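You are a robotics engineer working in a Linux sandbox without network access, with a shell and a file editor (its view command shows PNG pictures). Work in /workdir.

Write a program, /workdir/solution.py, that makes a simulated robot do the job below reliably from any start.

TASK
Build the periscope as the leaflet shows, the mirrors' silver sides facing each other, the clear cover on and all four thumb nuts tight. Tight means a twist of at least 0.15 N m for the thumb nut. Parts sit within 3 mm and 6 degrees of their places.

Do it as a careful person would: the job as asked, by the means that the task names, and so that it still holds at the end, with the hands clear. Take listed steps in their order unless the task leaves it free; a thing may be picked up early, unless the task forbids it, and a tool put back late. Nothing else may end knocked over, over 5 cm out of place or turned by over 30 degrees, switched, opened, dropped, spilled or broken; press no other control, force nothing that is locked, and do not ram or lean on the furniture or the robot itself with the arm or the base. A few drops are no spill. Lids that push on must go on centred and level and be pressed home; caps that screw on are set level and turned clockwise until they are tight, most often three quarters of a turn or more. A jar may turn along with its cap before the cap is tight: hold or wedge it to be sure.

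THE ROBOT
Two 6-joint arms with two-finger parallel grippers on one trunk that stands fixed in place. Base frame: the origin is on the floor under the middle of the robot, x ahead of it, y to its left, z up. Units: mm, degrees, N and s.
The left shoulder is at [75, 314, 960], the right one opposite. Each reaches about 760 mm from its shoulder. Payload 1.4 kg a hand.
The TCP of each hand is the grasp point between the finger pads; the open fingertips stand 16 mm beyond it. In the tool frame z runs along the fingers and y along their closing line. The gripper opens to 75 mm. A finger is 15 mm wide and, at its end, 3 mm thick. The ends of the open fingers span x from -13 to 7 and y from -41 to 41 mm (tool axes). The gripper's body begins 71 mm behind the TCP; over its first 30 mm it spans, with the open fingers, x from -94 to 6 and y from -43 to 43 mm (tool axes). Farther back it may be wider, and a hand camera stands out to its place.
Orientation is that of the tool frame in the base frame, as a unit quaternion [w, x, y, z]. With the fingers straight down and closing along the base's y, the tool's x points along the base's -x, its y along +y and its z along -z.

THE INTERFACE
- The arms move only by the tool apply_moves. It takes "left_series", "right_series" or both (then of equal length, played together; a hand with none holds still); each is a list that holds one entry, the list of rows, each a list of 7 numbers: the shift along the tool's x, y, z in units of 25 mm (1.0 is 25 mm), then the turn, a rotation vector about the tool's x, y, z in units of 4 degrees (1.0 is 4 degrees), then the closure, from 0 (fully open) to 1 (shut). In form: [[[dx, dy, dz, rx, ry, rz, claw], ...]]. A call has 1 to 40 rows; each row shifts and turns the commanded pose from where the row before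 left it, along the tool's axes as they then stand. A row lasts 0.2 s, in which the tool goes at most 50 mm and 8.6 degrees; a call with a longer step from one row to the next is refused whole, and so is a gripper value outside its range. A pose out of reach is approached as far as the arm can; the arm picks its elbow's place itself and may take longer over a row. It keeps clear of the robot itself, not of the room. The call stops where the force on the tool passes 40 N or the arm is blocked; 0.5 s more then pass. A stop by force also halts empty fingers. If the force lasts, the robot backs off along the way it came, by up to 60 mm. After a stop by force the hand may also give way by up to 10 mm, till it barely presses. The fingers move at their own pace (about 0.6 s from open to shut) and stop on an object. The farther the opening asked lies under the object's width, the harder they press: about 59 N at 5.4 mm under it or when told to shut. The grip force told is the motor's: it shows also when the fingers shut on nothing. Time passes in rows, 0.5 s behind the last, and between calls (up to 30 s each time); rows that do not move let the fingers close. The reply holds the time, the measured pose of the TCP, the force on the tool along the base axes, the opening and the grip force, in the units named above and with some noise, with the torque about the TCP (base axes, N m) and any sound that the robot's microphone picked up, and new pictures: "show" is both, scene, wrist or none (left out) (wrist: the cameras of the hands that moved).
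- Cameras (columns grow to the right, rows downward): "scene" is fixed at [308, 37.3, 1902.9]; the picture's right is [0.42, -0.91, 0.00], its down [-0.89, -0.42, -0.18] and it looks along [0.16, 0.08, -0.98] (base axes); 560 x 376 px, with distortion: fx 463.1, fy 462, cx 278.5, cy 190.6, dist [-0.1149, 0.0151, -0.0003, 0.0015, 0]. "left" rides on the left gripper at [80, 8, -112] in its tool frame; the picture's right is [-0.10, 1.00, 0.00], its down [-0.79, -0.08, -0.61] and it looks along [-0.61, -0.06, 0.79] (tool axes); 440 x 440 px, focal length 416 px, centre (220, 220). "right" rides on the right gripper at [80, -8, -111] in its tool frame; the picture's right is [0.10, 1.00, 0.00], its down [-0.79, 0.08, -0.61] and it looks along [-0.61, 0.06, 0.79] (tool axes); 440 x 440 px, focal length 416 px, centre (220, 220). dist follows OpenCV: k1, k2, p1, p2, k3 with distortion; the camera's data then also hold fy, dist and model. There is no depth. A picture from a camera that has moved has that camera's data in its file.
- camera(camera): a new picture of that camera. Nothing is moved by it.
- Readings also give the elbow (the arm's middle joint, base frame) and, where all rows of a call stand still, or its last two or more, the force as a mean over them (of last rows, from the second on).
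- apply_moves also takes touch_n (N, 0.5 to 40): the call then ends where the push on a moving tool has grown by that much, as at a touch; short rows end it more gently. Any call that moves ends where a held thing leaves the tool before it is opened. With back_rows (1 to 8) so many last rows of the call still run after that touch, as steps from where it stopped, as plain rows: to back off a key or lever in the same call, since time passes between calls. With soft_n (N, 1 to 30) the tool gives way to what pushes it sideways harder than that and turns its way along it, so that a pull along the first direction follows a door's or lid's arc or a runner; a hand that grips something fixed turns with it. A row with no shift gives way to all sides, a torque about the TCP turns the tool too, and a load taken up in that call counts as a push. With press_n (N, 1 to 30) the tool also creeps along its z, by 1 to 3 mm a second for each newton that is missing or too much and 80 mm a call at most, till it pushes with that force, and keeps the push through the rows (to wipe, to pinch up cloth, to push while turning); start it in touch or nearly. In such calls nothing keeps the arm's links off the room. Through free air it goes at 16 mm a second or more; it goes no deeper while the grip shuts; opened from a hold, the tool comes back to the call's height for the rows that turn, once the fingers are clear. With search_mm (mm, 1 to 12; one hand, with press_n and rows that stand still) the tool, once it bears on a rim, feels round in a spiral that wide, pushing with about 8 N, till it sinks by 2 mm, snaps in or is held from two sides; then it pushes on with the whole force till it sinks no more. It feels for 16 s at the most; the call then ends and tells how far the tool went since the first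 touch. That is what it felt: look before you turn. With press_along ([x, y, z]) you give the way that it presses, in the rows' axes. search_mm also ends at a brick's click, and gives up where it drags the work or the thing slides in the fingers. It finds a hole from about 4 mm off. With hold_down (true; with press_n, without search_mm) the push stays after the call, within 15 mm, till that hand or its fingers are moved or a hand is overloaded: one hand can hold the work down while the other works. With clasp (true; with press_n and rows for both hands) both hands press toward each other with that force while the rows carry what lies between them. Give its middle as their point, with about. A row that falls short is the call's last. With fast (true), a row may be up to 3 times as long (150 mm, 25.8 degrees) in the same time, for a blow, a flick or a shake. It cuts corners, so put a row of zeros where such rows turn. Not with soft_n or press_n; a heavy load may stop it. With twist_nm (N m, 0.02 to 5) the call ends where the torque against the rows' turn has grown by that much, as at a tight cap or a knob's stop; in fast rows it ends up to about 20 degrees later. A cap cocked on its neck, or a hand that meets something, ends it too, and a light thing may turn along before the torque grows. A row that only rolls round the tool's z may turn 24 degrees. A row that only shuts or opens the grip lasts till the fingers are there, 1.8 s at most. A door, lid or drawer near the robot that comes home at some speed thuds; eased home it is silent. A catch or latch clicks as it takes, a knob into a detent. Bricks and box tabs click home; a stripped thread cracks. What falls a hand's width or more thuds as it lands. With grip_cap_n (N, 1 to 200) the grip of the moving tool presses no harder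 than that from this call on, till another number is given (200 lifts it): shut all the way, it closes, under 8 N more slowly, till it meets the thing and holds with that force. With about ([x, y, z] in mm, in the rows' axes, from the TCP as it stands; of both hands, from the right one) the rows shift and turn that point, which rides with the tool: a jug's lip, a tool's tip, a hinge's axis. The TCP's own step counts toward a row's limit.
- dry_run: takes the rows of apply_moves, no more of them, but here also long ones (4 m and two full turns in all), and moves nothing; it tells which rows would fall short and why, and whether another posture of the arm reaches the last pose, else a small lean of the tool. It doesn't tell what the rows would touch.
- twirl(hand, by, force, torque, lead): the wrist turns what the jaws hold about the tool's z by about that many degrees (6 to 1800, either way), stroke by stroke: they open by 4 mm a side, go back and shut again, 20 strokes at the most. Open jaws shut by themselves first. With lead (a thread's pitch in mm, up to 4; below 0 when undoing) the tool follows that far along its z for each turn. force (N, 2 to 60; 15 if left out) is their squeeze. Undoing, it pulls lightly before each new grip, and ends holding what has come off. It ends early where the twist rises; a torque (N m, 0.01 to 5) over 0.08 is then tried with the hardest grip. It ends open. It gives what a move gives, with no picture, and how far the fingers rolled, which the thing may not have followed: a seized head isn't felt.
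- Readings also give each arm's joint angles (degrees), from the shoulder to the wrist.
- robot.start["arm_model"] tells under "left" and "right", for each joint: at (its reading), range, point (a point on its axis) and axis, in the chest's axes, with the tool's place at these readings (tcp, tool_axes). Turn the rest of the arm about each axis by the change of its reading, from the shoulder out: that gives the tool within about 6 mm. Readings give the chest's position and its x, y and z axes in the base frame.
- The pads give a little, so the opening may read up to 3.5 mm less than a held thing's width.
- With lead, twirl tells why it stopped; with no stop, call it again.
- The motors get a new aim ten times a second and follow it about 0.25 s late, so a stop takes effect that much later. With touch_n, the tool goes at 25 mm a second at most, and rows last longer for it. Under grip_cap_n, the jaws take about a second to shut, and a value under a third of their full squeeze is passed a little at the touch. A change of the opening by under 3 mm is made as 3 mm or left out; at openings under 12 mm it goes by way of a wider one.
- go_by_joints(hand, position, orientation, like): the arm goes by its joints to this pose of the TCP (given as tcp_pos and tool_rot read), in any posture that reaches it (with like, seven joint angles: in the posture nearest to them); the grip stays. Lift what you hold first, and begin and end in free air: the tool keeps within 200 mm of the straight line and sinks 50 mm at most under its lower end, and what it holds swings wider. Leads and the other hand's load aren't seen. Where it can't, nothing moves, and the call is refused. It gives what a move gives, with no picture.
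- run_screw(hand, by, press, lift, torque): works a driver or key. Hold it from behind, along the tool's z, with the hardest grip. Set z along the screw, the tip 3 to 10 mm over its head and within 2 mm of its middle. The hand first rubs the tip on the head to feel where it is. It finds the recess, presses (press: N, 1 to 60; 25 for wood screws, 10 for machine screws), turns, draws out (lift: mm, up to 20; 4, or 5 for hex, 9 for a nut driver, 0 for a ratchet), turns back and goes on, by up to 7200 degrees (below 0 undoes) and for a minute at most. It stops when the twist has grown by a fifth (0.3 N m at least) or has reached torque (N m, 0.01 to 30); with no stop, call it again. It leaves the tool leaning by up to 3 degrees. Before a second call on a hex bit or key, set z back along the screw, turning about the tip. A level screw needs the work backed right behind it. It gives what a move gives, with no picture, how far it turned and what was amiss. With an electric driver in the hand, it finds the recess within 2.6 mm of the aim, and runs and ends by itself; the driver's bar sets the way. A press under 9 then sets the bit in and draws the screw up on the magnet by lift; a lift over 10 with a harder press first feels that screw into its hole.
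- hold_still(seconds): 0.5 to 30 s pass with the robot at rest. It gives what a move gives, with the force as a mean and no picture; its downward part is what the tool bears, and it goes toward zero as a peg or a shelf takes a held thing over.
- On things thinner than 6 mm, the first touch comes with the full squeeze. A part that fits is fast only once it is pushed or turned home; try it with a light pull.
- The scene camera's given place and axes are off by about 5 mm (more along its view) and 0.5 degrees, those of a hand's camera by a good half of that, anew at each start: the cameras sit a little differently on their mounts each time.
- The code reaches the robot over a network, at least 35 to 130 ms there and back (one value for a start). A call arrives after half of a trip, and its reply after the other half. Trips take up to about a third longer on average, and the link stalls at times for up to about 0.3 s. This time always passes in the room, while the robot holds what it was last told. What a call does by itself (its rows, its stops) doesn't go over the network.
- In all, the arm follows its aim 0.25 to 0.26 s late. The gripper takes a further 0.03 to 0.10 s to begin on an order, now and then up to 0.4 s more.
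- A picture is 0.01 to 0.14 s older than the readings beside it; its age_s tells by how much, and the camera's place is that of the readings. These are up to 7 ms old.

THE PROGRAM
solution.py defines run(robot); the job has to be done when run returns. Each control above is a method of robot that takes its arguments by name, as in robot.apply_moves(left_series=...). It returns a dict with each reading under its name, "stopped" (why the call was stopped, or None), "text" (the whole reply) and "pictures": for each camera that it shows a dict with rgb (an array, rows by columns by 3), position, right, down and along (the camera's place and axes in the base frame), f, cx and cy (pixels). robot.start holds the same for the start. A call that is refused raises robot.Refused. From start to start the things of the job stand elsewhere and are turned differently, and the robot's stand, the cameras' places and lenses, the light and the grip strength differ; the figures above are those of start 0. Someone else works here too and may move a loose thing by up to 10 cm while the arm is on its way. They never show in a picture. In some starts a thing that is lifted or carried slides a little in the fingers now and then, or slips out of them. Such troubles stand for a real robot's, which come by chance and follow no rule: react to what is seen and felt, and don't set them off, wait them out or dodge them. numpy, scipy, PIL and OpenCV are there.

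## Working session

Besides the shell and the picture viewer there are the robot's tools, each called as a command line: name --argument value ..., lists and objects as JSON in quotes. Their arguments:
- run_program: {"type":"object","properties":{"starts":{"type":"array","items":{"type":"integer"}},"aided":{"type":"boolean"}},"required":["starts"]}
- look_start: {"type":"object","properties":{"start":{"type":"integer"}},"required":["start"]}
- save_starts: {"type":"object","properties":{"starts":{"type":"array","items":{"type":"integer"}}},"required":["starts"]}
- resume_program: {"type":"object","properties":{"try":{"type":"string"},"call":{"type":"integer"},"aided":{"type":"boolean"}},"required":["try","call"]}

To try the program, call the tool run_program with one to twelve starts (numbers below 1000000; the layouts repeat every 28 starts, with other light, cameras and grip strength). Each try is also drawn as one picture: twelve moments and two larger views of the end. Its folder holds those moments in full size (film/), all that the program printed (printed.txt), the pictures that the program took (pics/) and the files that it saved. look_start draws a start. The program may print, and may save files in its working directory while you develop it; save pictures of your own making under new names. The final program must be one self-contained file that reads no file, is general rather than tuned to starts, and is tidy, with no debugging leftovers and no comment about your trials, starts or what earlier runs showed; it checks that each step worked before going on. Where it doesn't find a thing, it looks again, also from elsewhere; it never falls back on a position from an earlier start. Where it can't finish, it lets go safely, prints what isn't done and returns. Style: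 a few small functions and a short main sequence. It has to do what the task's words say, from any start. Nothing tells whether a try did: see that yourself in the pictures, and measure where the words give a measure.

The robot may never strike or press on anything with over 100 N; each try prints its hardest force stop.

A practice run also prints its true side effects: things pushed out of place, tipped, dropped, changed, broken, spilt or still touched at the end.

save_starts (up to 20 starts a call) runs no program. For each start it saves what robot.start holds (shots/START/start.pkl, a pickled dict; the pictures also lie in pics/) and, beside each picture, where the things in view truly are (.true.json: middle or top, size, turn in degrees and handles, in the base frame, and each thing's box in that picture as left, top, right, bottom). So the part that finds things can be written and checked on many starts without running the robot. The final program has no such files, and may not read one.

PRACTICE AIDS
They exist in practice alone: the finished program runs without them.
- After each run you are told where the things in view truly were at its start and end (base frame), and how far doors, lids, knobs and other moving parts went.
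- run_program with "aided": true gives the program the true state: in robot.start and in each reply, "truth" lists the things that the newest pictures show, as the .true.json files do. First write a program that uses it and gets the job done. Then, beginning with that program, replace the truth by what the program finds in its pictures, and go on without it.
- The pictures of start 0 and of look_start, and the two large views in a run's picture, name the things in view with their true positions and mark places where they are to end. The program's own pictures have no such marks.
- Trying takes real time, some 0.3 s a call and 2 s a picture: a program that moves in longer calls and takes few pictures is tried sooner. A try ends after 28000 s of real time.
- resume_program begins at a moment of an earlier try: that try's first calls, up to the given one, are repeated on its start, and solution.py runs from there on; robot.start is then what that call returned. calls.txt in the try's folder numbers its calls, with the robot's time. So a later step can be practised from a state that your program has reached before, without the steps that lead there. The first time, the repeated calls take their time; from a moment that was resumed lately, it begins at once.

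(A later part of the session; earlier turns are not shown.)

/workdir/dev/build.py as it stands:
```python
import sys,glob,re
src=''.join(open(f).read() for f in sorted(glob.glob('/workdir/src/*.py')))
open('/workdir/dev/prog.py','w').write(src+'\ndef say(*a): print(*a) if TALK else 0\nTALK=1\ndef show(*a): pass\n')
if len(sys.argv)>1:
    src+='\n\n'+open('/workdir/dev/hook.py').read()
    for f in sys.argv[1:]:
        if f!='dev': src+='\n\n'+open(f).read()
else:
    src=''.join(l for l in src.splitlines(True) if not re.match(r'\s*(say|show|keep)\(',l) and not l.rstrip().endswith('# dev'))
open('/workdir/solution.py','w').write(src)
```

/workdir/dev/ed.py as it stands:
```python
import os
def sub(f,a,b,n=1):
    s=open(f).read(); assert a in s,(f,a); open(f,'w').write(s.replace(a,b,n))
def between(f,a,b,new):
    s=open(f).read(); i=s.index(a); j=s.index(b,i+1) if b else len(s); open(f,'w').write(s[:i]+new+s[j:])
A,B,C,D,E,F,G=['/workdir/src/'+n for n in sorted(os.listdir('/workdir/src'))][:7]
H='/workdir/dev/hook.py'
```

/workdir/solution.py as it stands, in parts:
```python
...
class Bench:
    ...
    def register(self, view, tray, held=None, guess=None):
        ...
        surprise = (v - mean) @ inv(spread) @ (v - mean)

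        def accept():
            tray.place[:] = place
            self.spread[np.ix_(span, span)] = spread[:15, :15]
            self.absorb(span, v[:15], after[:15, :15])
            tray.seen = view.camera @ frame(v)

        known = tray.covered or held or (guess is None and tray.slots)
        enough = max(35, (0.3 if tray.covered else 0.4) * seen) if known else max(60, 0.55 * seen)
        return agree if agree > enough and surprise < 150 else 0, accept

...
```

```bash
cd /workdir; cat src/c_things.py src/d_move.py
```

```text
# ---------------------------------------------------------------- the cover and the nuts

PLATE, HANDLE, ROUND = np.array([131, 60, 3.0]), np.array([40, 11, 13.0]), 4.0
COVER_SEAT, HANDLE_PLACE = shift(z=HEIGHT - SUNK), shift(z=2 * PLATE[2] + HANDLE[2])
# A nut's frame lies in the middle of its body, z toward its flat side.  Radius, bottom and top:
NUT_BODY, NUT_COLLAR = (12.8, -6.5, 6.5), (7.5, -11.5, -6.5)
NUT_HOLE, NUT_BOX = 3.3, np.full(3, 14)


def locate(views, model, T, spread, reaches=(10, 6)):
    """Refines the pose of a thing whose edges are model(eye); also tells the share that agrees."""
    v, spread, shares = np.zeros(6), np.diag(np.square(spread)), []
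    for view in views:
        before, mean = inv(view.camera) @ T, v
        for stage in (reaches, (4, 3, 2)):
            edges = model(inv(before @ untwist(v))[:3, 3])
            v, after, agree, seen = fit(view, edges, lambda v: before @ untwist(v), mean, spread,
                                        stage, v)
        spread = after + np.diag(np.repeat([1.0, 0.3], 3) ** 2)
        shares.append(agree / max(seen, 0.5 * len(edges.rows), 1))
    return T @ untwist(v), np.mean(shares)


def slid(view, model, T):
    """A pose shifted on its level to where the picture shows the thing's outline."""
    seen = inv(view.camera) @ T
    pixel = view.pixels(seen, np.zeros(3)) + model(inv(seen)[:3, 3]).best_shift(view, seen, 26)
    return pose(view.ground(pixel, T[2, 3]), T[:3, :3])


def in_hand(views, model, hold, masked=True):
    """The tool's pose in the frame of the thing it holds, which may have slid away from hold."""
    def frame(v):
        return inv(hold @ untwist(v) @ views[0].arm.mount)

    def estimate(view):
        image, fits = view.clear if masked else view.rgb, []
        for z, pitch in product((0, -4, -8), (0, -5, 5)):
            v = fit(view, edges, frame, np.zeros(6), spread, (12, 6, 3, 2), [0, 0, z, 0, pitch, 0],
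                    image)[0]
            at, normal = edges.drawn(view, frame(v))
            contrast = np.average(edges.contrast(image, at[:, None], normal)[:, 0],
                                  weights=1 / edges.rows[:, 10])
            fits.append((contrast - 0.005 * v @ inv(spread) @ v, v))
        say('   estimate', *max(fits, key=lambda f: f[0]))
        show(view, edges, frame(max(fits, key=lambda f: f[0])[1]), 'hand')
        return max(fits, key=lambda f: f[0])[1]

    edges = model(inv(frame(np.zeros(6)))[:3, 3])
    spread = np.diag(np.square([3, 0.3, 4, 0.3, 2.5, 0.3]))
    return hold @ untwist(np.median([estimate(view) for view in views], axis=0))


def held_part_edges(kind, hold, eye):
    """The outline of a part, as far as it stands clear of the fingers that hold it."""
    edges = Edges()
    edges.add_box(np.eye(4), part_half(kind), eye, kind, rounded=1.5, floor=True, spacing=1)
    ends = abs(edges.rows[:, 4]) > 0.9
    edges.rows[~ends, 10] = 3
    edges.rows = edges.rows[ends | (apply(inv(hold), edges.rows[:, :3])[:, 0] > 12)]
    return edges


def red_side(view, T):
    """Whether the mirror at pose T has its red back toward its own +y (1) or -y (-1)."""
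    side = np.sign(apply(inv(T), view.camera[:3, 3])[1])
    face = [(x, side * THICK / 2, z) for x, z in product(range(-24, 25, 6), range(0, 22, 4))]
    red = np.nanmean(sample(likeness(view, "mirror"), view.pixels(inv(view.camera) @ T, face)))
    return side if red > 0.5 else -side


def seating(view, tray, k):
    """How the part in slot k stands off its seat, and how well the picture shows it."""
    kind, seat = tray.slots[k][0], tray.seat(k)

    def model(eye):
        edges = Edges()
        edges.add_box(shift(z=SUNK / 2), part_half(kind) - UP * SUNK / 2, eye, kind, rounded=1.0,
                      spacing=2)
        for T, half in tray.solids():
            edges.hide(inv(seat) @ T, half + 1.0, eye)
        return edges

    T, share = locate([view], model, tray.seen @ seat, [0.5, 0.4, 4, 2, 3, 0.3], (14, 9, 6))
    return twist(inv(tray.seen @ seat) @ T), share


def cover_edges(eye):
    """The cover's frame lies in the middle of its plate's underside."""
    edges = Edges()
    edges.add_box(shift(z=PLATE[2]), PLATE, eye, "steel", 1.5, floor=True, spacing=6)
    edges.hide(HANDLE_PLACE, HANDLE + 1, eye)
    edges.add_box(HANDLE_PLACE, HANDLE, eye, "wood", rounded=ROUND, floor=True, spacing=2.5)
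    return edges


def find_cover(view):
    """The cover's pose, or None."""
    inside = np.concatenate([ring(HANDLE - inset, 4) for inset in (3, 7)])
    layers = [("handle", TABLE + 38, inside), ("not handle", TABLE + 38, ring(HANDLE + 24))]
    fits = [locate([view], cover_edges, shift(*place[:2], TABLE + 12) @ turn(z=place[2]),
                   [8, 8, 3, 3, 3, 4], (14, 9, 6))
            for place, _ in search([view], layers, HALF_TURN)]
    T, share = max(fits, key=lambda f: f[1])
    return T if share > 0.6 else None


def nut_edges(eye):
    edges = Edges()
    for radius, low, high in (NUT_BODY, NUT_COLLAR):
        edges.add_circle(radius, low, "dark", bulge=-1)
        edges.add_circle(radius, high, "dark", bulge=1)
        for side in (1, -1) if norm(eye[:2]) > radius else ():
            out = turn(z=bearing(eye) + side * np.degrees(np.arccos(radius / norm(eye[:2]))))[:3, 0]
            edges.add(out * radius + UP * low, out * radius + UP * high, out, "dark", spacing=2)
    points, along, outward = edges.rows[:, :3], edges.rows[:, 3:6], edges.rows[:, 6:9]
    sight = unit(points - eye)
    aside = unit(np.cross(sight, along))
    aside *= np.sign((aside * outward).sum(1, keepdims=True))
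    rays = (points + aside * 0.5)[:, None] + sight[:, None] * np.arange(-30, 30, 0.5)[:, None]
    for radius, low, high in (NUT_BODY, NUT_COLLAR):
        heights = rays[..., 2]
        inside = (norm(rays[..., :2], axis=2) < radius) & (heights > low) & (heights < high)
        edges.rows[inside.any(1), 10] = 0
    edges.rows = edges.rows[edges.rows[:, 10] > 0]
    if abs(unit(eye)[2]) > 0.3:
        edges.add_circle(NUT_HOLE, NUT_BODY[2] if eye[2] > 0 else NUT_COLLAR[1], "dark", count=20)
    return edges


def dark_spots(view):
    """Pixels at the middles of dark grey patches as large as a nut and with a sharp outline."""
    red, _, blue = np.moveaxis(cv2.GaussianBlur(view.rgb, (0, 0), 1.0), -1, 0)
    around = cv2.morphologyEx(red.copy(), cv2.MORPH_CLOSE, np.ones((95, 95)))
    shade = (red + 1) / (around + 1) + 0 * view.clear[..., 0]
    circle, spots = np.array([turn(z=angle)[:2, 0] for angle in range(0, 360, 12)]), []

    def stands_out(pixel, radius):
        rays = sample(shade, pixel + np.arange(0.6 * radius, 1.6 * radius)[:, None, None] * circle)
        rays = rays[:, ~np.isnan(rays).any(0)]
        return (rays.shape[1] > 10 and np.percentile((rays[5:] / rays[:-5]).max(0), 15) > 1.2
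                and np.nanmedian(sample(shade, pixel + 0.45 * radius * circle)) < 0.55)

    for limit in (0.7, 0.6, 0.48, 0.38, 0.3):
        dark = np.uint8((shade < limit) & (abs(red - blue) < 0.17 * around))
        depth = cv2.distanceTransform(np.pad(dark, 1), cv2.DIST_L2, 5)[1:-1, 1:-1]
        while depth.max() > 4:
            pixel = np.array(np.unravel_index(depth.argmax(), depth.shape)[::-1])
            radius = view.f * 13 / norm(view.ground(pixel, TABLE + 15) - view.camera[:3, 3])
            new = all(norm(pixel - other) > 1.3 * radius for other in spots)
            if new and 3 < 0.5 * radius < depth.max() < 1.3 * radius and stands_out(pixel, radius):
                spots.append(pixel)
            cv2.circle(depth, pixel, int(max(1.4 * radius, 1.5 * depth.max())), 0, -1)
    return spots


def rest_height(tilt):
    """How high the middle of a nut's body is when it touches the ground at some tilt."""
    across, along = np.sin(np.radians(tilt)), np.cos(np.radians(tilt))
    return max(radius * across - z * along
               for radius, *ends in (NUT_BODY, NUT_COLLAR) for z in ends)


def find_nut(views, pixel, grounds):
    """The pose of the nut that a pixel of the last view shows on one of some grounds, or None."""
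    ways = [(0, 0, [5, 5, 2, 0.01, 0.01]), (180, 0, [5, 5, 2, 0.01, 0.01])]
    ways += [(tilt, heading, spread) for heading in range(0, 360, 30)
             for tilt, spread in ((90, [2, 5, 5, 15, 0.01]), (40, [4, 5, 4, 15, 10]))]
    fits = []
    for ground, (tilt, heading, spread) in product(grounds, ways):
        T = pose(views[-1].ground(pixel, ground + rest_height(tilt)))
        T = slid(views[-1], nut_edges, T @ turn(z=heading) @ turn(y=tilt))
        T, share = locate(views, nut_edges, T, [*spread, 0.01], (8, 6))
        fits.append((share - 0.05 * (tilt == 40), T))
    share, T = max(fits, key=lambda f: f[0])
    return T if share > 0.66 else None


# ---------------------------------------------------------------- looking around

# Where the hands look from: x, y, azimuth.  The right hand's are mirrored.
LOOKOUTS = [(300, 300, 0), (330, 130, -20), (330, 260, -55), (330, 350, 25), (400, 340, 15),
            (280, 150, -55), (330, 40, -40), (250, 340, 45), (230, 250, -10)]


def rest(arm):
    """Takes an arm out of the other's way."""
    T = shift(210, 1.15 * arm.root[1], 990) @ facing(0)
    if norm(gap(arm.pose, T)[:3]) > 40:
        arm.travel(T)


def choose(bench, arm):
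    rest(bench.left if arm is bench.right else bench.right)
    return arm


def sweep(bench, arm):
    """Yields views of one half of the table."""
    side = np.sign(choose(bench, arm).root[1])
    for x, y, azimuth in LOOKOUTS:
        arm.travel(arm.above(shift(x, side * y, 990) @ facing(side * azimuth), 0))
        yield arm.look()


def calibrate(bench, arm):
    """Measures the camera's colour cast and its place on the hand."""
    for view in sweep(bench, arm):
        if bench.find_mount(view):
            arm.balance = view.balance()
            return
    raise Failed(f"the {arm.side} camera does not show the fingers clearly")


def find_tray(bench, arm, tray, held=None):
    """Finds a tray anew: from around where it was, then from everywhere; returns the view."""
    around = (arm.look_at(tray.pose[:3, 3], 360, aside) for aside in (0, 40, -40))
    for view in chain(around if tray.seen is not None else (), sweep(bench, arm)):
        if bench.measure(view, tray, held):
            return view
    raise Failed(f"the {tray.name} is not to be seen")


def survey(bench):
    left, right, board, rack = bench.left, bench.right, bench.board, bench.rack
    calibrate(bench, left)
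    find_tray(bench, left, rack)
    for aside in (30, -30):
        view = left.look_at(rack.pose[:3, 3], 330, aside)
        if bench.measure(view, rack):
            for k in np.flatnonzero([slot[0] == "mirror" for slot in SLOTS]):
                bench.mirror_turned[k] = red_side(view, rack.pose @ rack.seat(k)) > 0
    if not bench.mirror_turned:
        raise Failed("the mirrors are not to be seen")
    calibrate(bench, right)
    with suppress(Failed):
        find_tray(bench, right, board)
    for arm in (left, right):
        find_tray(bench, choose(bench, arm), board)
        for aside in (40, -40):
            bench.measure(arm.look_at(board.pose[:3, 3], 310, aside), board)
    look_for_mat(bench)
    look_for_cover(bench)


def look_for_mat(bench):
    views = []
    for view in sweep(bench, bench.right):
        views.append(view)
        if len(views) >= 4 and bench.find_mat(views):
            return
    raise Failed("the cover's board is not to be seen")


def look_for_cover(bench):
    arm, middle = choose(bench, bench.right), bench.mat.pose[:3, 3]
    if bench.cover is not None:
        view = arm.look_at(bench.cover[:3, 3], 300)
        cover, share = locate([view], cover_edges, bench.cover, [5, 5, 3, 2, 2, 2], (14, 9, 6))
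        if share > 0.65:
            bench.cover = cover
            return
    for x, y in ((0, 40), (-90, 90), (70, 90), (-80, -60), (70, -60), (-40, 200)):
        cover = find_cover(arm.look_at(middle + [x, y, 0], 320))
        if cover is not None:
            bench.cover = cover
            return
    raise Failed("the cover is not to be seen")


def approach(bench, arm, tray, T, heights, held=None):
    """Comes down over a pose T in a tray's frame; returns the views, one from each height."""
    for _ in range(3):
        if arm.room(tray.pose @ T) < 0:
            break
        arm.travel(arm.above(tray.pose @ T, heights[0]))
        views = []
        for k, height in enumerate(heights):
            before = tray.pose @ T
            if k:
                way = np.linspace(heights[k - 1], height, 4)[1:]
                arm.move(*[arm.above(tray.seen @ T, h) for h in way])
            views.append(arm.look())
            if not bench.measure(views[-1], tray, held, anywhere=False) or norm(
                    gap(before, tray.pose @ T)[:3]) > 12:
                leave(arm, max(heights[0], 100) - height)
                find_tray(bench, arm, tray, held)
                break
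        else:
            return views
    raise Failed(f"the {tray.name} is not where the arm can work on it")


def leave(arm, height):
    """Rises from where the hand is."""
    start = arm.pose
    arm.move(*[arm.above(start, h) for h in np.linspace(0, height, 6)[1:]])


# ---------------------------------------------------------------- sliding the board and the rack

def part_hold(flip, lean):
    """The tool's pose in the frame of a wall, pane or mirror that it holds by the top."""
    return turn(z=flip) @ shift(-4, 0, HEIGHT / 2 - 20 + TIP) @ facing(0, lean)


def cover_hold(flip, lean):
    return turn(z=flip) @ shift(-4, 0, 2 * PLATE[2] + 6 + TIP) @ facing(0, lean)


def rim_hold(side, x, inner, outer, flip, lean):
    """A handhold on the strip between a tray's edge and an empty slot."""
    T = turn(z=side) @ shift(x, (inner + outer) / 2, -7) @ facing(flip, lean) @ shift(z=-TIP)
    return T, outer - inner, outer - inner + 5


def handholds(tray):
    """Ways to take hold of a tray: the tool's pose in its frame, the width held, the opening."""
    ways = list(product((0, 10, 20), (0, 180)))
    if tray.covered:
        return [(COVER_SEAT @ cover_hold(flip, lean), 2 * HANDLE[1], 45) for lean, flip in ways]
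    if any(tray.filled):
        return [(tray.seat(k) @ part_hold(flip, lean), THICK, 30) for lean, flip in ways
                for k in np.flatnonzero(tray.filled)]
    if tray.slots is SLOTS:
        return [rim_hold(side, x, 108.5, 130, flip, lean)
                for lean, flip in ways for x in (36, -36) for side in (90, -90)]
    rim = list(product((0, 10, 20), (0, 180), (-10, -35, 12)))
    rim += [(lean, flip, x) for lean in (0, 10, 20, 30) for flip, x in ((0, -55), (180, 55))]
    return [rim_hold(side, x, 43.5, 60, flip, lean) for lean, flip, x in rim for side in (0, 180)]


def route(bench, tray, suits):
    """The shortest free way, as a list of places, to a place whose pose suits; or None."""
    blocks = [other.block for other in (bench.board, bench.rack, bench.mat) if other is not tray]
    if tray is bench.board:
        blocks.append((shift(-35) @ level(bench.home, TRAY_TOP), bench.rack.half + [35, 0, 0], 0))
    if not bench.board.covered:
        blocks.append((raised(bench.cover, 30), PLATE, 0))
    steps = [np.arange(-20, 21) * 10, np.arange(-20, 21) * 10, np.arange(-32, 33) * 6]
    places = np.stack(np.meshgrid(*steps, indexing="ij"), -1) + tray.place
    outline = np.pad(ring(tray.half, 20), ((0, 0), (0, 1)))
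    clear = np.array([clearance(apply(level(slab, TABLE), outline), blocks) for slab in places])
    start = (20, 20, 32)
    on_table = (places[..., 0] > min(bench.front, tray.place[0]) - 1) & (
        places[..., 0] < max(bench.home[0], tray.place[0]) + 1)
    free = on_table & (clear > min(12, clear[start] - 2))
    front = np.zeros_like(free)
    front[start] = True
    wave = np.where(front, 0, -1)
    while front.any():
        cells = np.argwhere(front & (clear > 12))
        good = cells[suits(level(places[tuple(cells.T)], tray.top))] if len(cells) else []
        if len(good):
            way = [good[norm(good - start, axis=1).argmin()]]
            for count in range(wave.max() - 1, -1, -1):
                near = np.argwhere(wave == count)
                near = near[abs(near - way[-1]).max(1) == 1]
                straight = start + (way[-1] - start) * count / (count + 1)
                way.append(near[norm(near - straight, axis=1).argmin()])
            return places[tuple(np.array(way[::-1]).T)]
        front = binary_dilation(front, np.ones((3, 3, 3))) & free & (wave < 0)
        wave[front] = wave.max() + 1
    return None


def drag(bench, tray, places):
    """Slides a tray along as much of a way as one grip allows."""
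    poses, options = level(places, tray.top), []
    for arm, (T, width, opening) in product((bench.left, bench.right), handholds(tray)):
        room = np.minimum.accumulate(arm.room(poses @ T, raised(poses @ T, 20)))
        count = int((room > 3).sum())
        options.append(((count, min(room[count - 1], 10)), arm, T, width, opening))
    (count, _), arm, T, width, opening = max(options, key=lambda option: option[0])
    if count < 2:
        raise Failed(f"the {tray.name} is out of reach")
    choose(bench, arm).claw = 0.0
    approach(bench, arm, tray, T, (115, 40))
    start = tray.place.copy()
    if norm(start - places[0]) > 15:
        return leave(arm, 75)
    grasp(arm, tray.seen @ T, width, opening)
    play = 5 * (width == THICK) * unit(gap(poses[0], poses[count - 1])[:3])
    way = shift(*play) @ poses[1:count] @ inv(poses[0]) @ arm.pose
    if tray is bench.rack and not any(tray.filled):
        # Raised at the grip, it cannot catch on the table's edge.
        arm.move(raised(arm.pose, 8), step=3)
        way[:-1, 2, 3] += 8
    arm.haul(way)
    end = arm.pose @ inv(T)
    tray.place[:] = *end[:2, 3], start[2] + wrap(bearing(end[:, 0]) - start[2])
    bench.loosen(tray, 6)
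    release(arm, opening, 115)
    arm.claw = 0.0
    find_tray(bench, arm, tray)
    if tray is bench.rack:
        bench.pulled += tray.place - start


def bring(bench, tray, *wishes):
    """Slides a tray until wish(its pose, degrees to spare) holds, for the first one that can."""
    for wish in wishes:
        for _ in range(6):
            if wish(tray.pose[None], 2.5)[0]:
                return
            way = route(bench, tray, lambda poses: wish(poses, 6))
            if way is None:
                break
            drag(bench, tray, way)
    raise Failed(f"the {tray.name} could not be brought into reach")


def grasp(arm, T, width, opening):
    """Comes in along the fingers to T and grips a thing of this width."""
    def reach(goal):
        arm.settle(goal, 0.6, 3)
        miss = twist(inv(goal) @ arm.pose)
        return norm(miss[:2]) < 3.5 and miss[2] > -4.5

    arm.claw = 1 - opening / 75
    arm.move(T @ shift(z=-27), still=3)
    there = all(reach(goal) or reach(goal) for goal in (T @ shift(z=-12), T))
    if not (there and width - 3.5 < arm.grip(0) < width + 1.5):
        release(arm, opening, 100)
        raise Failed("the grip missed")


def lift(arm, height):
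    arm.origin = arm.pose
    arm.move(arm.above(arm.origin, 12), step=8)
    leave(arm, height - 12)


def release(arm, opening, height):
    arm.origin = None
    arm.relax()
    arm.grip(opening)
    leave(arm, height)
```

```bash
cd /workdir; cat src/e_parts.py src/g_main.py
```

```text
# ---------------------------------------------------------------- walls, panes and mirrors

def part_ways(bench, groove):
    """Ways to fill a groove: the slot, and the tool's poses in the rack's and the board's frame."""
    kind, rack = GROOVES[groove][0], bench.rack
    ways = []
    for lean, slot, flip, half_turn in product((0, 10, 20), np.flatnonzero(rack.filled), (0, 180),
                                               (False, True)):
        if SLOTS[slot][0] == kind and bench.mirror_turned.get(slot, half_turn) == half_turn:
            ways.append((slot, rack.seat(slot) @ part_hold(flip, lean),
                         bench.board.seat(groove) @ part_hold(flip + 180 * half_turn, lean)))
    return ways


def slot_room(arm, rack_poses, T):
    return arm.room(rack_poses @ T, raised(rack_poses @ T, 20))


def groove_room(arm, board_poses, T):
    return arm.room(*[raised(board_poses @ T @ turn(y=pitch), height)
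                      for pitch, height in product((5, -5), (0, 55))])


def can_fill(bench, grooves, poses, spare):
    """At which of these poses of the board the left arm can fill some grooves."""
    good = np.ones(len(poses), bool)
    for groove in grooves:
        ways = part_ways(bench, groove)
        near = [way for way in ways if slot_room(bench.left, bench.rack.pose, way[1]) > 4]
        good &= np.max([groove_room(bench.left, poses, T) for _, _, T in near or ways], 0) > spare
    return good


def near_home(bench, poses, within):
    """At which of these poses the rack is near where it was found, and turned as it was."""
    return (norm(poses[:, :2, 3] - bench.home[:2], axis=1) < within) & (
        abs(wrap(bearing(poses[:, :2, 0].T) - bench.home[2])) < 5 + within / 20)


def plan_part(bench, groove):
    """Brings the board and the rack into reach, and chooses a way to fill a groove."""
    arm, rack, board = bench.left, bench.rack, bench.board
    empty = np.flatnonzero(np.logical_not(board.filled))
    if not all(part_ways(bench, k) for k in empty):
        raise Failed("a part is missing from the rack")
    bring(bench, board,
          lambda *at: can_fill(bench, empty, *at) & can_cover(bench, *at),
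          lambda *at: can_fill(bench, empty, *at), lambda *at: can_fill(bench, [groove], *at))
    ways = [way for way in part_ways(bench, groove) if groove_room(arm, board.pose, way[2]) > 2]
    bring(bench, rack, lambda poses, spare: near_home(bench, poses, 130 - 5 * spare) & (
        np.max([slot_room(arm, poses, T) for _, T, _ in ways], 0) > spare))
    return max(ways, key=lambda way: min(
        slot_room(arm, rack.pose, way[1]), groove_room(arm, board.pose, way[2]), 6))


def draw_out(bench, tray, k, T):
    """Takes the part out of slot k."""
    arm = choose(bench, bench.left)
    arm.claw = 0.4
    approach(bench, arm, tray, T, (100, 35))
    grasp(arm, tray.seen @ T, THICK, 30)
    tray.filled[k] = False
    bench.loosen(tray, 1.5)
    lift(arm, 100)


def insert(bench, tray, k, T):
    """Sets the held part into slot k, where the tool will have about pose T: one corner goes in
    first, slides to the slot's end, and the rest is lowered after it."""
    arm, kind, seat = bench.left, tray.slots[k][0], tray.seat(k)
    toward = -seat[:3, 3] if kind == "pane" else T[:3, 0]
    lead = np.sign(toward @ seat[:3, 0] + 1e-6)
    corner, hold = shift(lead * LENGTH[kind] / 2, 0, -HEIGHT / 2), inv(seat) @ T

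    def tool(inset, aside, height, pitch):
        tilted = shift(-lead * inset, aside, height) @ turn(y=lead * pitch)
        return seat @ corner @ tilted @ inv(corner) @ hold

    def go(*points):
        """Returns where the leading corner then is: inset, aside and above the slot's floor."""
        arm.move(*[tray.seen @ tool(*point) for point in points], step=2.5)
        reached = inv(tray.seen @ seat @ corner) @ arm.pose @ inv(hold) @ corner
        say('  corner', np.array(points[-1]), twist(reached), arm.force)
        return reached[:3, 3] * [-lead, 1, 1]

    views = approach(bench, arm, tray, tool(4, 0, 0, 5), (100, 65, 22),
                     (inv(hold), part_half(kind) + 2))
    hold = in_hand(views, lambda eye: held_part_edges(kind, hold, eye), hold, masked=False)
    say('in hand', kind, twist(inv(T) @ seat @ hold))
    arm.settle(tray.seen @ tool(4, 0, 14, 5))
    bench.loosen(tray, 3)
    aside = 0.0
    for guess in (0, 0, 1.5, -1.5, 3, -3):
        _, reached, height = go((4, aside + guess, 13.5, 5), (4, aside + guess, 3.5, 5))
        if height < SUNK - 2:
            break
        aside += guess - reached
    for push in (6, 11, 16):
        if go((-push, aside, 6.5, 5))[0] < -0.8:
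            break
    go((-push, aside, 5, 0), (-push, aside, 1, 0), (-1, 0, 0, 0), (-1, 0, -3.5, 0))
    feet = apply(arm.pose @ inv(hold), corners(part_half(kind))[1::2])[:, 2]
    say('  feet', feet - (tray.seen @ seat @ corner)[2, 3])
    if feet.max() > (tray.seen @ seat @ corner)[2, 3] + SUNK / 2:
        arm.relax()
        leave(arm, 85)
        return False
    release(arm, 20, 95)
    tray.filled[k] = True
    return True


def stands_well(bench, groove, view):
    off, share = seating(view, bench.board, groove)
    say('seating', groove, off, share)
    return share > 0.5 and abs(off[2]) < 2.5 and norm(off[3:]) < 4


def set_part(bench, groove):
    """Fills a groove from the rack, or sets the part that is in it anew."""
    arm, board = bench.left, bench.board
    if board.filled[groove]:
        holds = [board.seat(groove) @ part_hold(*way) for way in product((0, 180), (0, 10, 20))]
        bring(bench, board, lambda poses, spare: np.max(
            [groove_room(arm, poses, T) for T in holds], 0) > spare)
        pick = put = max(holds, key=lambda T: min(groove_room(arm, board.pose, T), 6))
        tray, slot = board, groove
    else:
        tray, (slot, pick, put) = bench.rack, plan_part(bench, groove)
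    draw_out(bench, tray, slot, pick)
    try:
        if not any(insert(bench, board, groove, put) for _ in range(3)):
            raise Failed(f"the {GROOVES[groove][0]} does not go into its groove")
    except Failed:
        if arm.origin is not None:
            any(insert(bench, tray, slot, pick) for _ in range(3))
        raise
    arm.grip(75)
    view = arm.look()
    if not (bench.measure(view, board) and stands_well(bench, groove, view)):
        raise Failed(f"the {GROOVES[groove][0]} does not stand well")


def put_rack_back(bench):
    bring(bench, bench.rack, lambda poses, spare: near_home(bench, poses, 53 - 6 * spare),
          lambda poses, spare: near_home(bench, poses, 46 - spare))


# ---------------------------------------------------------------- the cover

def cover_ways(bench):
    """Ways to carry the cover: the tool's poses in the cover's and in the board's frame."""
    ways = [(cover_hold(flip, lean), COVER_SEAT @ cover_hold(other, lean))
            for lean, flip, other in product((0, 10, 20, 30), (0, 180), (0, 180))]
    return [way for way in ways if bench.right.room(raised(bench.cover @ way[0], 15)) > 3] or ways


def can_cover(bench, poses, spare):
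    """At which of these poses of the board the right arm can put the cover on."""
    rooms = [bench.right.room(raised(poses @ T, 25)) for _, T in cover_ways(bench)]
    return np.max(rooms, 0) > spare


def lift_cover(bench, pick):
    """Takes the cover by its handle."""
    arm = choose(bench, bench.right)
    arm.travel(arm.above(bench.cover @ pick, 110))
    for height in (80, 30):
        arm.move(arm.above(bench.cover @ pick, height))
        cover, share = locate([arm.look()], cover_edges, bench.cover, [3, 3, 2, 1, 1, 1.5])
        if share < 0.5:
            leave(arm, 110 - height)
            raise Failed("the cover was not where it had been")
        bench.cover = cover
    grasp(arm, cover @ pick, 2 * HANDLE[1], 50)
    lift(arm, 130)


def lower_cover(bench, T):
    """Lowers the cover from the studs' tips until the tool has pose T.  Where it is held up, the
    hand stirs it in growing circles."""
    arm, goal, height = bench.right, bench.board.seen @ T, STUD_TOP - COVER_SEAT[2, 3]
    arm.settle(raised(goal, height + 3))
    bench.loosen(bench.board, 3)
    angles = np.radians(range(0, 361, 30))
    circle = np.c_[np.cos(angles), np.sin(angles), np.zeros((13, 3)), 0.4 * np.sin(2 * angles)]
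    for radius in (0, 0, 3, 4, 6, 6, 8, 10):
        aim = raised(goal, max(height - 4, -1))
        stir = [nudged(aim, radius * v) for v in circle] if radius else [aim]
        arm.move(*stir, raised(aim, -4), step=3)
        height = gap(goal, arm.pose)[2]
        say('  thread', radius, gap(goal, arm.pose), arm.force, arm.reply['right_wrist_torque'])
        if height < 2:
            return True
    arm.relax()
    leave(arm, 60)
    return False


def fit_cover(bench):
    arm, board = bench.right, bench.board
    look_for_cover(bench)
    bring(bench, board, lambda *at: can_cover(bench, *at))
    pick, put = max(cover_ways(bench),
                    key=lambda way: min(arm.room(raised(board.pose @ way[1], 25)), 6))
    lift_cover(bench, pick)
    hold = inv(COVER_SEAT) @ put
    for _ in range(3):
        views = approach(bench, arm, board, put, (90, 55, 28),
                         (inv(hold) @ HANDLE_PLACE, HANDLE + 2))
        seen = in_hand(views, cover_edges, hold)
        say('in hand cover', twist(inv(hold) @ seen))
        if lower_cover(bench, COVER_SEAT @ seen):
            break
    else:
        raise Failed("the cover does not go over the studs")
    release(arm, 50, 80)
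    arm.grip(75)
    view, board.covered = arm.look(), True
    if not bench.measure(view, board):
        view = find_tray(bench, arm, board)
    bench.cover, share = locate([view], cover_edges, board.seen @ COVER_SEAT, [2, 2, 4, 2, 2, 1])
    off = gap(board.seen @ COVER_SEAT, bench.cover)
    say('cover seat', off, share)
    if share > 0.5 and (off[2] > 3 or norm(off[3:5]) > 2):
        board.covered = False
        raise Failed("the cover does not lie flat")


# ---------------------------------------------------------------- the job

def clear_hand(arm):
    """Puts back what a hand carries, opens it and lifts it away from the work."""
    arm.command = arm.reading
    if arm.origin is not None:
        leave(arm, max(arm.origin[2, 3] + 130 - arm.pose[2, 3], 1))
        arm.travel(arm.above(arm.origin, 130))
        arm.move(*[arm.above(arm.origin, height) for height in (90, 50, 15, 0)], step=10)
        arm.origin = None
    if arm.pose[2, 3] < 900:
        arm.grip(min(arm.opening + 14, 75))
        leave(arm, 910 - arm.pose[2, 3])
    arm.grip(75)


def attempt(bench, step, *details):
    """Does a step, starting it anew a few times if need be; tells whether it worked."""
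    for _ in range(5):
        try:
            step(bench, *details)
            return True
        except (Failed, ValueError, bench.robot.Refused) as trouble:
            print(f"{step.__name__}: {trouble}")
            say('FAILED', step.__name__, details, trouble)
        for arm in (bench.left, bench.right):
            with suppress(Failed, bench.robot.Refused):
                clear_hand(arm)
    return False


def job():
    """The steps in the leaflet's order: what each is to bring about, its function and details."""
    parts = [(f"the {GROOVES[k][0]} in groove {k + 1}", set_part, k) for k in range(len(GROOVES))]
    return [("finding the things", survey), *parts, ("the rack in its place", put_rack_back),
            ("the cover", fit_cover),
            *[(f"thumb nut {k + 1}", fit_nut) for k in range(len(STUDS))],
            *[("tightening the thumb nuts", tighten_nut)] * 2 * len(STUDS)]


def run(robot):
    bench, steps = Bench(robot), job()
    while steps and attempt(bench, *steps[0][1:]):
        say('DONE', steps[0][0])
        del steps[0]
        keep(bench, steps)
    for arm in (bench.left, bench.right):
        with suppress(Failed, robot.Refused):
            rest(arm)
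    undone = "; ".join(dict.fromkeys(step[0] for step in steps))
    print(f"Not done: {undone}." if steps else "The periscope is built.")
```

```bash
cd /workdir; cat src/f_nuts.py
```

```text
# ---------------------------------------------------------------- finding the loose nuts

def off_tray(tray, point):
    """How far a point lies outside a tray's outline; below zero inside."""
    return (abs(apply(inv(tray.pose), point)[:2]) - tray.half[:2]).max()


def spots_in(bench, view):
    """Points on the table where a view may show loose nuts, and their pixels."""
    spots = []
    for pixel in dark_spots(view):
        on_mat = off_tray(bench.mat, view.ground(pixel, TABLE + 16)) < 0
        point = view.ground(pixel, (bench.mat.top if on_mat else TABLE) + 10)
        aside = min(off_tray(bench.board, point), off_tray(bench.rack, point),
                    off_tray(bench.board, view.ground(pixel, TRAY_TOP + NUT_HOME)) - 8)
        if aside > 0 and point[0] > bench.front - 80 and norm(point - bench.right.root) < 760:
            spots.append((point, pixel))
    return spots


def look_for_nuts(bench, everywhere):
    """Lists the spots that may be nuts: sure ones first, of these the ones on the cover's board."""
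    arm, mat = choose(bench, bench.right), bench.mat
    arm.claw = 0.0
    views = [arm.look_at(mat.pose[:3, 3] + [x, y, 0], 395, aside) for x, y, aside in (
        (-80, -60, 0), (-40, -110, 0), (40, -175, 25), (120, -60, -30), (80, 20, 0))]
    if sum(bench.measure(view, mat, anywhere=False) for view in views) < 2:
        if not bench.find_mat(views):
            look_for_mat(bench)
    if everywhere:
        views += sweep(bench, arm)
    points = [point for view in views for point, _ in spots_in(bench, view)]
    groups = []
    while points:
        near = max(([p for p in points if norm(p - q) < 20] for q in points), key=len)
        points = [p for p in points if not any(p is q for q in near)]
        groups.append((np.median(near, axis=0), len(near)))
    groups.sort(key=lambda group: (group[1] < 2, off_tray(mat, group[0]) > 0, group[0][0]))
    bench.spots = [point for point, _ in groups]
    say('spots', [(*p[:2].round().tolist(), n) for p, n in groups])


def examine(bench, point):
    """The pose of the nut near a point, or None; also the other spots that are seen near it.
    The hand goes low only when a look from higher up has shown a nut."""
    arm = choose(bench, bench.right)
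    arm.claw, views = 0.0, []
    for distance, aside, height in ((240, 40, 110), (185, 0, 62)):
        views.append(arm.look_at(point, distance, aside, TABLE + height))
        bench.measure(views[-1], bench.mat, anywhere=False)
        spots = sorted(spots_in(bench, views[-1]), key=lambda spot: norm(spot[0] - point))
        if not spots or norm(spots[0][0] - point) > 35:
            spots.insert(0, (point, views[-1].pixels(inv(views[-1].camera), point)))
        point, pixel = spots[0]
        beyond = off_tray(bench.mat, point)
        grounds = [bench.mat.top] * int(beyond < 12) + [TABLE] * int(beyond > -12)
        nut = find_nut(views, pixel, grounds)
        if nut is None:
            break
    return nut, [other for other, _ in spots[1:]]


def next_nut(bench):
    for everywhere in (False, True):
        look_for_nuts(bench, everywhere)
        while bench.spots:
            nut, others = examine(bench, bench.spots.pop(0))
            if nut is not None:
                return nut, others
    raise Failed("no loose nut is to be seen")


# ---------------------------------------------------------------- picking a nut up

NUT_OPENING, LEANS = 40, np.arange(-38, 45, 2)


def obstacles(bench, others):
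    """The periscope and the other nuts, as blocks."""
    return bench.obstacles() + [(raised(pose(point), 14), np.zeros(2), 16)
                                for point in others + bench.spots]


def steps_left(tilt):
    """About how many more grips a nut needs that is let go at this tilt."""
    return np.interp(tilt, [0, 20, 21, 67, 68, 90, 108, 109, 159, 160, 180],
                     [1, 1.5, 9, 9, 2.5, 2, 2.5, 9, 9, 3.5, 3])


def nut_grips(nut):
    """Grips by the rim or the faces: the nut's frame, the tool's pose, the width, and the share
    of the nut's side that the pads cover."""
    rim = [(nut @ turn(z=angle), 1, 0.0, 2 * NUT_BODY[0]) for angle in range(0, 360, 10)]
    faces = [(nut, 2, -2.5, NUT_BODY[2] - NUT_COLLAR[1])]
    touched = {1: np.outer(np.linspace(-6, 6, 9), UP),
               2: np.pad(ring(np.array([4, 4]), 4), ((0, 0), (0, 1)))}
    ways = np.array([turn(y=-lean) @ shift(x, 0, depth - TIP)
                     for lean, x, depth in product(range(-36, 55, 4), (-2, 1, 4), (1, 3.5, 6))])
    for (frame, axis, middle, width), sign in [*product(rim, [1]), *product(faces, (1, -1))]:
        closing = sign * frame[:3, axis]
        if abs(closing[2]) < 0.45:
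            down = unit(closing * closing[2] - UP)
            axes = np.c_[np.cross(closing, down), closing, down]
            tools = pose(apply(frame, UP * middle), axes) @ ways
            x, _, z = np.moveaxis(apply(inv(tools) @ frame, touched[axis]), -1, 0)
            shares = ((z < TIP - 1) & (x < 4.8) & (x > 0.89 * (z - TIP) - 4.3)).mean(1)
            yield from ((frame, T, width, share) for T, share in zip(tools, shares) if share > 0.4)


def choose_grip(bench, nut, others):
    """The grip that takes a nut safely and furthest toward standing flat side up.

    Returns the nut's frame, the tool's pose in it, the width, and the lean at which to set it
    down: None if it is fit for a stud as it is."""
    frames, tools, widths, shares = map(np.array, zip(*nut_grips(nut)))
    known = max(apply(bench.mat.pose, corners(bench.mat.half))[:, 0].max() + 10, nut[0, 3] + 30)
    blocks = obstacles(bench, others) + [
        bench.mat.block, (shift(z=TABLE), np.full(2, 2000), 0),
        (shift(known + 500, 0, TABLE + 90), np.array([500, 2000]), 0)]
    room = bench.right.room(tools, raised(tools, 10))
    clear = np.full(len(tools), -9.0)
    clear[room > 0] = clearance(apply(tools[room > 0], hand_outline(NUT_OPENING)), blocks)
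    holds = inv(frames) @ tools
    ups = holds[:, 2, :3] @ np.array([facing(0, lean)[2, :3] for lean in LEANS]).T
    steps = steps_left(np.degrees(np.arccos(np.clip(ups, -1, 1))))
    upright = (abs(tools[:, 2, 1]) < 0.05) & (abs(tools[:, 2, 0] + 0.06) < 0.16)
    ready = (nut[2, 2] > 0.999) & upright
    cost = np.where(ready, abs(tools[:, 2, 0]), steps.min(1))
    merit = (np.minimum(room, 4) + 5 * np.minimum(room - 1, 0) + np.minimum(clear, 3)
             + 4 * np.minimum(clear - 1.5, 0) + 4 * shares - 3 * abs(tools[:, 2, 1]) - 3 * cost)
    k = merit.argmax()
    say('grip', 'tilt %.0f' % np.degrees(np.arccos(min(nut[2, 2], 1))), nut[:3, 3], 'az %.0f lean %.0f side %.0f' % (bearing(-tools[k, :, 0]), -np.degrees(np.arcsin(tools[k, 2, 0])), np.degrees(np.arcsin(tools[k, 2, 1]))), 'room %.1f clear %.1f share %.2f cost %.2f w %.0f' % (room[k], clear[k], shares[k], cost[k], widths[k]), None if ready[k] else LEANS[steps[k].argmin()])
    if room[k] < 0 or clear[k] < -3:
        raise Failed("a nut lies where the hand cannot take it")
    return frames[k], holds[k], widths[k], None if ready[k] else LEANS[steps[k].argmin()]


def take_nut(bench, nut, hold, width):
    arm = bench.right
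    arm.travel(arm.above(nut @ hold @ shift(z=-30), 25))
    arm.move(nut @ hold @ shift(z=-30))
    view = arm.look()
    bench.measure(view, bench.mat, anywhere=False)
    seen, share = locate([view], nut_edges, slid(view, nut_edges, nut), [3, 3, 3, 2, 2, 0.01])
    say('nut again', gap(nut, seen), share)
    if share < 0.5:
        leave(arm, 60)
        raise Failed("the nut was not where it had been")
    middle = view.ground(view.pixels(inv(view.camera), seen[:3, 3]), (nut + seen)[2, 3] / 2)
    grasp(arm, pose(middle, nut[:3, :3]) @ hold, width, NUT_OPENING)
    lift(arm, 75)


def work_place(bench, others):
    """An upright pose on the cover's board where the hand has room to lean both ways."""
    places = np.array([pose(apply(bench.mat.pose, [x, y, 0])) @ turn(z=azimuth) for x, y, azimuth
                       in product(range(-90, 91, 30), range(-60, 61, 30), range(-120, 121, 15))])
    tools = [raised(places, 12) @ facing(0, lean) @ shift(z=4 - TIP)
             for lean in (LEANS[0], 0, LEANS[-1])]
    blocks = obstacles(bench, others)
    clear = np.min([clearance(apply(T, hand_outline(NUT_OPENING)), blocks) for T in tools], axis=0)
    room = bench.right.room(*tools, *[raised(T, 40) for T in tools])
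    merit = np.minimum(np.minimum(room, clear / 2), 8) - places[:, 0, 3] / 200
    k = merit.argmax()
    say('work place', places[k, :3, 3], bearing(places[k, :, 0]), room[k], clear[k])
    return places[k]


def set_down(bench, hold, lean, others):
    """Sets the held nut on the cover's board with the hand at some lean; returns where."""
    arm, place = bench.right, work_place(bench, others)
    tool = place @ facing(0, lean)
    nut = tool @ inv(hold)
    point = place[:3, 3] + UP * rest_height(np.degrees(np.arccos(np.clip(nut[2, 2], -1, 1))))
    tool = shift(*(point - nut[:3, 3])) @ tool
    arm.travel(arm.above(tool, 60))
    arm.settle(raised(tool, 5), 0.8, 2)
    arm.move(raised(tool, -1), step=3)
    say('set down', gap(tool, arm.pose), arm.force)
    arm.origin = None
    arm.grip(NUT_OPENING)
    arm.move(tool @ shift(z=-25), arm.above(tool @ shift(z=-25), 40))
    return point


def fetch_nut(bench):
    """Takes a nut, turning it flat side up first; returns the tool's pose in its frame."""
    nut, others = next_nut(bench)
    for _ in range(7):
        frame, hold, width, lean = choose_grip(bench, nut, others)
        take_nut(bench, frame, hold, width)
        if lean is None:
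            return hold
        nut, others = examine(bench, set_down(bench, hold, lean, others))
        if nut is None:
            break
    raise Failed("the nut could not be turned flat side up")


# ---------------------------------------------------------------- screwing the nuts on

# A stroke turns a nut between two swings of the hand; so many leave it just above the cover.
SWINGS, RUN_DOWN = np.linspace(70, -70, 43), 12
# Heights of a nut above the board: just set on, and bearing on the cover.
NUT_LOOSE, NUT_HOME = 71.0, 65.5
# Where a nut is dabbed on its stud: how far off its middle, and which way from the closing line.
DABS = [(5, 0), (0, 0), (1.7, 270), (1.7, 90), (5, 180), (0, 0),
        *product([1.7], (210, 30, 330, 150)), *product([3.2], range(0, 360, 45))]
# The wrist's torque: the most that a free nut shows, and what one shows that bears over 0.15 N m.
FREE_TWIST, TIGHT_TWIST = 0.13, 0.21


def over_stud(arm, board_poses, stud, swing):
    """The hand's pose for turning a nut, swung from the arm's own direction."""
    point = apply(board_poses @ shift(*stud), [UP * (NUT_HOME + 12)])[..., 0, :]
    azimuth = bearing(np.moveaxis(point - arm.root, -1, 0)) + swing
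    places = np.stack([point[..., 0], point[..., 1], azimuth], -1)
    return level(places, point[..., 2]) @ facing(0) @ shift(x=1.5)


def board_ahead(board, tools):
    """How squarely the camera faces the board from these poses, up to what is enough to see it."""
    return np.minimum((unit(tools[:, :3, 3] - board.pose[:3, 3]) * tools[:, :3, 0]).sum(1), 0.4)


def stud_room(bench, arm, board_poses, stud):
    """The degrees that an arm has to spare at a stud; none where it juts out over the table."""
    tools = [over_stud(arm, board_poses, stud, swing) for swing in SWINGS[::21]]
    inside = tools[0][..., 0, 3] - bench.front + 85
    return np.minimum(arm.room(*raised(np.array(tools), 12)), inside / 4)


def reach_stud(bench, studs, arms):
    """One of these arms and a stud that it can work on; the board is moved if there is none."""
    def rooms(poses, studs=studs, arms=arms):
        return np.sort([np.max([stud_room(bench, arm, poses, stud) for arm in arms], axis=0)
                        for stud in studs], axis=0)

    def two(poses, spare):
        return rooms(poses)[-2:][0] > spare

    def all_four(poses, spare):
        return two(poses, spare) & (rooms(poses, STUDS, (bench.left, bench.right))[0] > spare)

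    if rooms(bench.board.pose)[-1] < 2.5:
        bring(bench, bench.board, all_four, two, lambda poses, spare: rooms(poses)[-1] > spare)
    return max(product(arms, studs),
               key=lambda way: stud_room(bench, way[0], bench.board.pose, way[1]))


def lower_nut(bench, seat, hold):
    """Dabs the held nut on a stud, first with its collar to feel the tip, then ever wider around
    the middle.  The nut is on when it sinks well below the tip, or bears the board as it rises."""
    arm, board, tip, lightest = bench.right, bench.board, -np.inf, np.inf
    for radius, angle in DABS:
        nut = board.seen @ seat @ shift(*turn(z=bearing(hold[:, 1]) + angle)[:3, 0] * radius)
        arm.settle(raised(nut, 9) @ hold)
        wiggle = [raised(nut, -3.5) @ turn(z=roll) @ hold for roll in (0, 6, -6, 6, -6, 0)]
        arm.move(*wiggle, step=3)
        bench.loosen(board, 2)
        say('  dab', radius, angle, gap(nut @ hold, arm.pose), arm.reading[2, 3], arm.force)
        if radius < 5 and arm.reading[2, 3] < tip - 2:
            return True
        tip = max(tip, arm.reading[2, 3])
        arm.move(raised(nut, 12) @ hold, step=5)
        view, load = arm.look(), -arm.force[2]
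        say('  load', load)
        if load > lightest + 3.4:
            arm.move(raised(nut, -1) @ hold, step=3)
            return True
        lightest = min(lightest, load)
        if not bench.measure(view, board, (inv(hold), NUT_BOX), anywhere=False):
            break
    leave(arm, 50)
    return False


def start_nut(bench, stud):
    """Fetches a nut and sets it on a stud."""
    arm, board = bench.right, bench.board
    hold = fetch_nut(bench)
    for _ in range(3):
        seats = np.array([shift(*stud, NUT_LOOSE) @ turn(z=angle) for angle in range(0, 360, 15)])
        tools = board.pose @ seats @ hold
        clear = clearance(apply(tools, hand_outline(NUT_OPENING)), [
            (board.pose @ COVER_SEAT @ raised(HANDLE_PLACE, HANDLE[2]), HANDLE, 0)])
        room = np.minimum(arm.room(tools, raised(tools, 15)), clear)
        seat = seats[(np.minimum(room, 6) + 2 * board_ahead(board, tools) + room / 100).argmax()]
        views = approach(bench, arm, board, seat @ hold, (60, 35, 16), (inv(hold), NUT_BOX))
        seen = in_hand(views, nut_edges, hold)
        say('in hand nut', twist(inv(hold) @ seen))
        if lower_nut(bench, seat, seen):
            release(arm, NUT_OPENING, 40)
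            board.nuts[stud] = 0
            return
    raise Failed("the nut does not go onto its stud")


def nut_height(bench, view, stud):
    """How high the nut on a stud stands above the board."""
    board = bench.board
    seat = board.seen @ shift(*stud, (NUT_LOOSE + NUT_HOME) / 2)
    nut, share = locate([view], nut_edges, seat, [0.4, 0.4, 4, 1, 1, 0.01], (14, 9, 6))
    say('nut height', (inv(bench.board.seen) @ nut)[:3, 3], share, nut[:2,3], bench.board.place)
    if share < 0.35:
        if not board.nuts[stud]:
            del board.nuts[stud]
        raise Failed("the nut is not on its stud")
    return (inv(board.seen) @ nut)[2, 3]


def watch_nut(bench, arm, stud):
    """Brings a hand around the nut on a stud.  Yields the nut's height and the way of a stroke,
    after a new look each time."""
    def strokes(board_pose):
        return np.array([over_stud(arm, board_pose, stud, swing) for swing in SWINGS])

    board, way = bench.board, None
    choose(bench, arm).claw = 1 - NUT_OPENING / 75
    lookout = board_ahead(board, strokes(board.pose)).argmax()
    *_, view = approach(bench, arm, board, inv(board.pose) @ strokes(board.pose)[lookout], (45, 15))
    for _ in range(12):
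        fresh = strokes(board.seen)
        if norm(gap(arm.pose, fresh[lookout])[:2]) > 12 or arm.room(*fresh) < 0:
            break
        height = nut_height(bench, view, stud)
        if way is None or norm(gap(way[0], fresh[0])[:2]) > 3.5:
            way = fresh
            swing(arm, way, 0)
            arm.settle(way[0])
        yield height, way
        bench.loosen(board, 3)
        swing(arm, way, lookout)
        view = arm.look()
        if not bench.measure(view, board):
            break
    raise Failed("the nut does not go down, or the board has moved")


def swing(arm, way, to):
    """Turns the hand along a stroke's way, to one of its poses."""
    at = np.argmin([norm(gap(T, arm.pose)[3:]) for T in way])
    if at != to:
        arm.move(*way[np.linspace(at, to, (abs(to - at) + 3) // 2).round().astype(int)[1:]])


@contextmanager
def nut_held(arm, way):
    """Grips a nut at the start of a stroke, so lightly that the pads slip before anything else
    gives.  Yields the stroke's way, which presses a little on the nut."""
    swing(arm, way, 0)
    if not 2 * NUT_BODY[0] - 3.5 < arm.grip(0, 25) < 2 * NUT_BODY[0] + 1.5:
        raise Failed("the grip missed the nut")
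    yield raised(way, -2.5)
    arm.grip(36)


def fit_nut(bench):
    """Sets a nut on and runs it down to just above the cover.  Tightened before the others are
    on, it would lever the cover up."""
    arm, strokes = bench.right, bench.board.nuts
    loose = [stud for stud in strokes if strokes[stud] < RUN_DOWN]
    _, stud = reach_stud(bench, loose or [stud for stud in STUDS if stud not in strokes], [arm])
    if not loose:
        start_nut(bench, stud)
    for _, way in watch_nut(bench, arm, stud):
        for _ in range(4):
            with nut_held(arm, way) as pressed:
                arm.move(*pressed[::2])
                say('stroke', arm.torque)
                strokes[stud] = RUN_DOWN if arm.torque > TIGHT_TWIST else strokes[stud] + 1
            if strokes[stud] == RUN_DOWN:
                return leave(arm, 60)


def wind(arm, way):
    """One stroke, in short steps where the nut resists.  Returns the highest torques' mean if it
    kept resisting, or else None."""
    k, step, torques = 0, 1, []
    with nut_held(arm, way) as pressed:
        while k < len(way) - 1 and excess(torques) < 0.25:
            arm.move(*pressed[k + 1:k + 1 + step][::-2][::-1])
            k, step = k + step, 6 if arm.torque < FREE_TWIST else 1
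            torques.append(arm.torque)
            say('wind', k, arm.torque)
    return np.mean(sorted(torques)[-3:]) if excess(torques) >= 0.25 else None


def excess(torques):
    return sum(max(torque - TIGHT_TWIST, 0) for torque in torques)


def tighten_nut(bench):
    """Each nut is tightened twice, as its neighbour's tightening may ease it."""
    times = bench.tightened
    due = [(x, y) for x, y in STUDS if times[x, y] <= min(times[x, -y], 1)]
    arm, stud = reach_stud(bench, due, (bench.left, bench.right))
    for height, way in watch_nut(bench, arm, stud):
        torque = wind(arm, way)
        if torque and height < NUT_LOOSE - 1.5:
            break
    print(f"nut {STUDS.index(stud) + 1}: {torque:.2f} N m at the wrist")
    times[stud] += 1
    bench.loosen(bench.board, 8)
    leave(arm, 60)
```

```bash
cd /workdir; ls runs | tail -50 | tr '\n' ' '; cd dev; PYTHONPATH=. python - <<'E'
from ed import *
sub(B,"""        known = tray.covered or held or (guess is None and tray.slots)
        enough = max(35, (0.3 if tray.covered else 0.4) * seen) if known else max(60, 0.55 * seen)
""","""        veiled = tray.covered or held
        known = veiled or (guess is None and tray.slots)
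        enough = max(35, (0.3 if veiled else 0.4) * seen) if known else max(60, 0.55 * seen)
""")
E
cd ..; python dev/build.py dev; grep -n "veiled" solution.py
```

```text
007_start4 007_start8 007_start9 008_start7 009_start7 010_start7 011_start7 012_start7 013_start0 013_start26 013_start7 014_start0 014_start7 014_start9 015_start0 016_start0 016_start1 016_start10 016_start14 016_start2 016_start21 016_start23 016_start26 016_start3 016_start4 016_start7 016_start9 017_start0 017_start10 017_start2 017_start21 017_start3 018_start33 018_start34 018_start39 018_start41 018_start43 019_start34 020_start57 020_start75 020_start78 020_start82 020_start83 021_start75 022_start106 022_start64 022_start68 022_start73 022_start76 022_start80 796:        veiled = tray.covered or held
797:        known = veiled or (guess is None and tray.slots)
798:        enough = max(35, (0.3 if veiled else 0.4) * seen) if known else max(60, 0.55 * seen)
```

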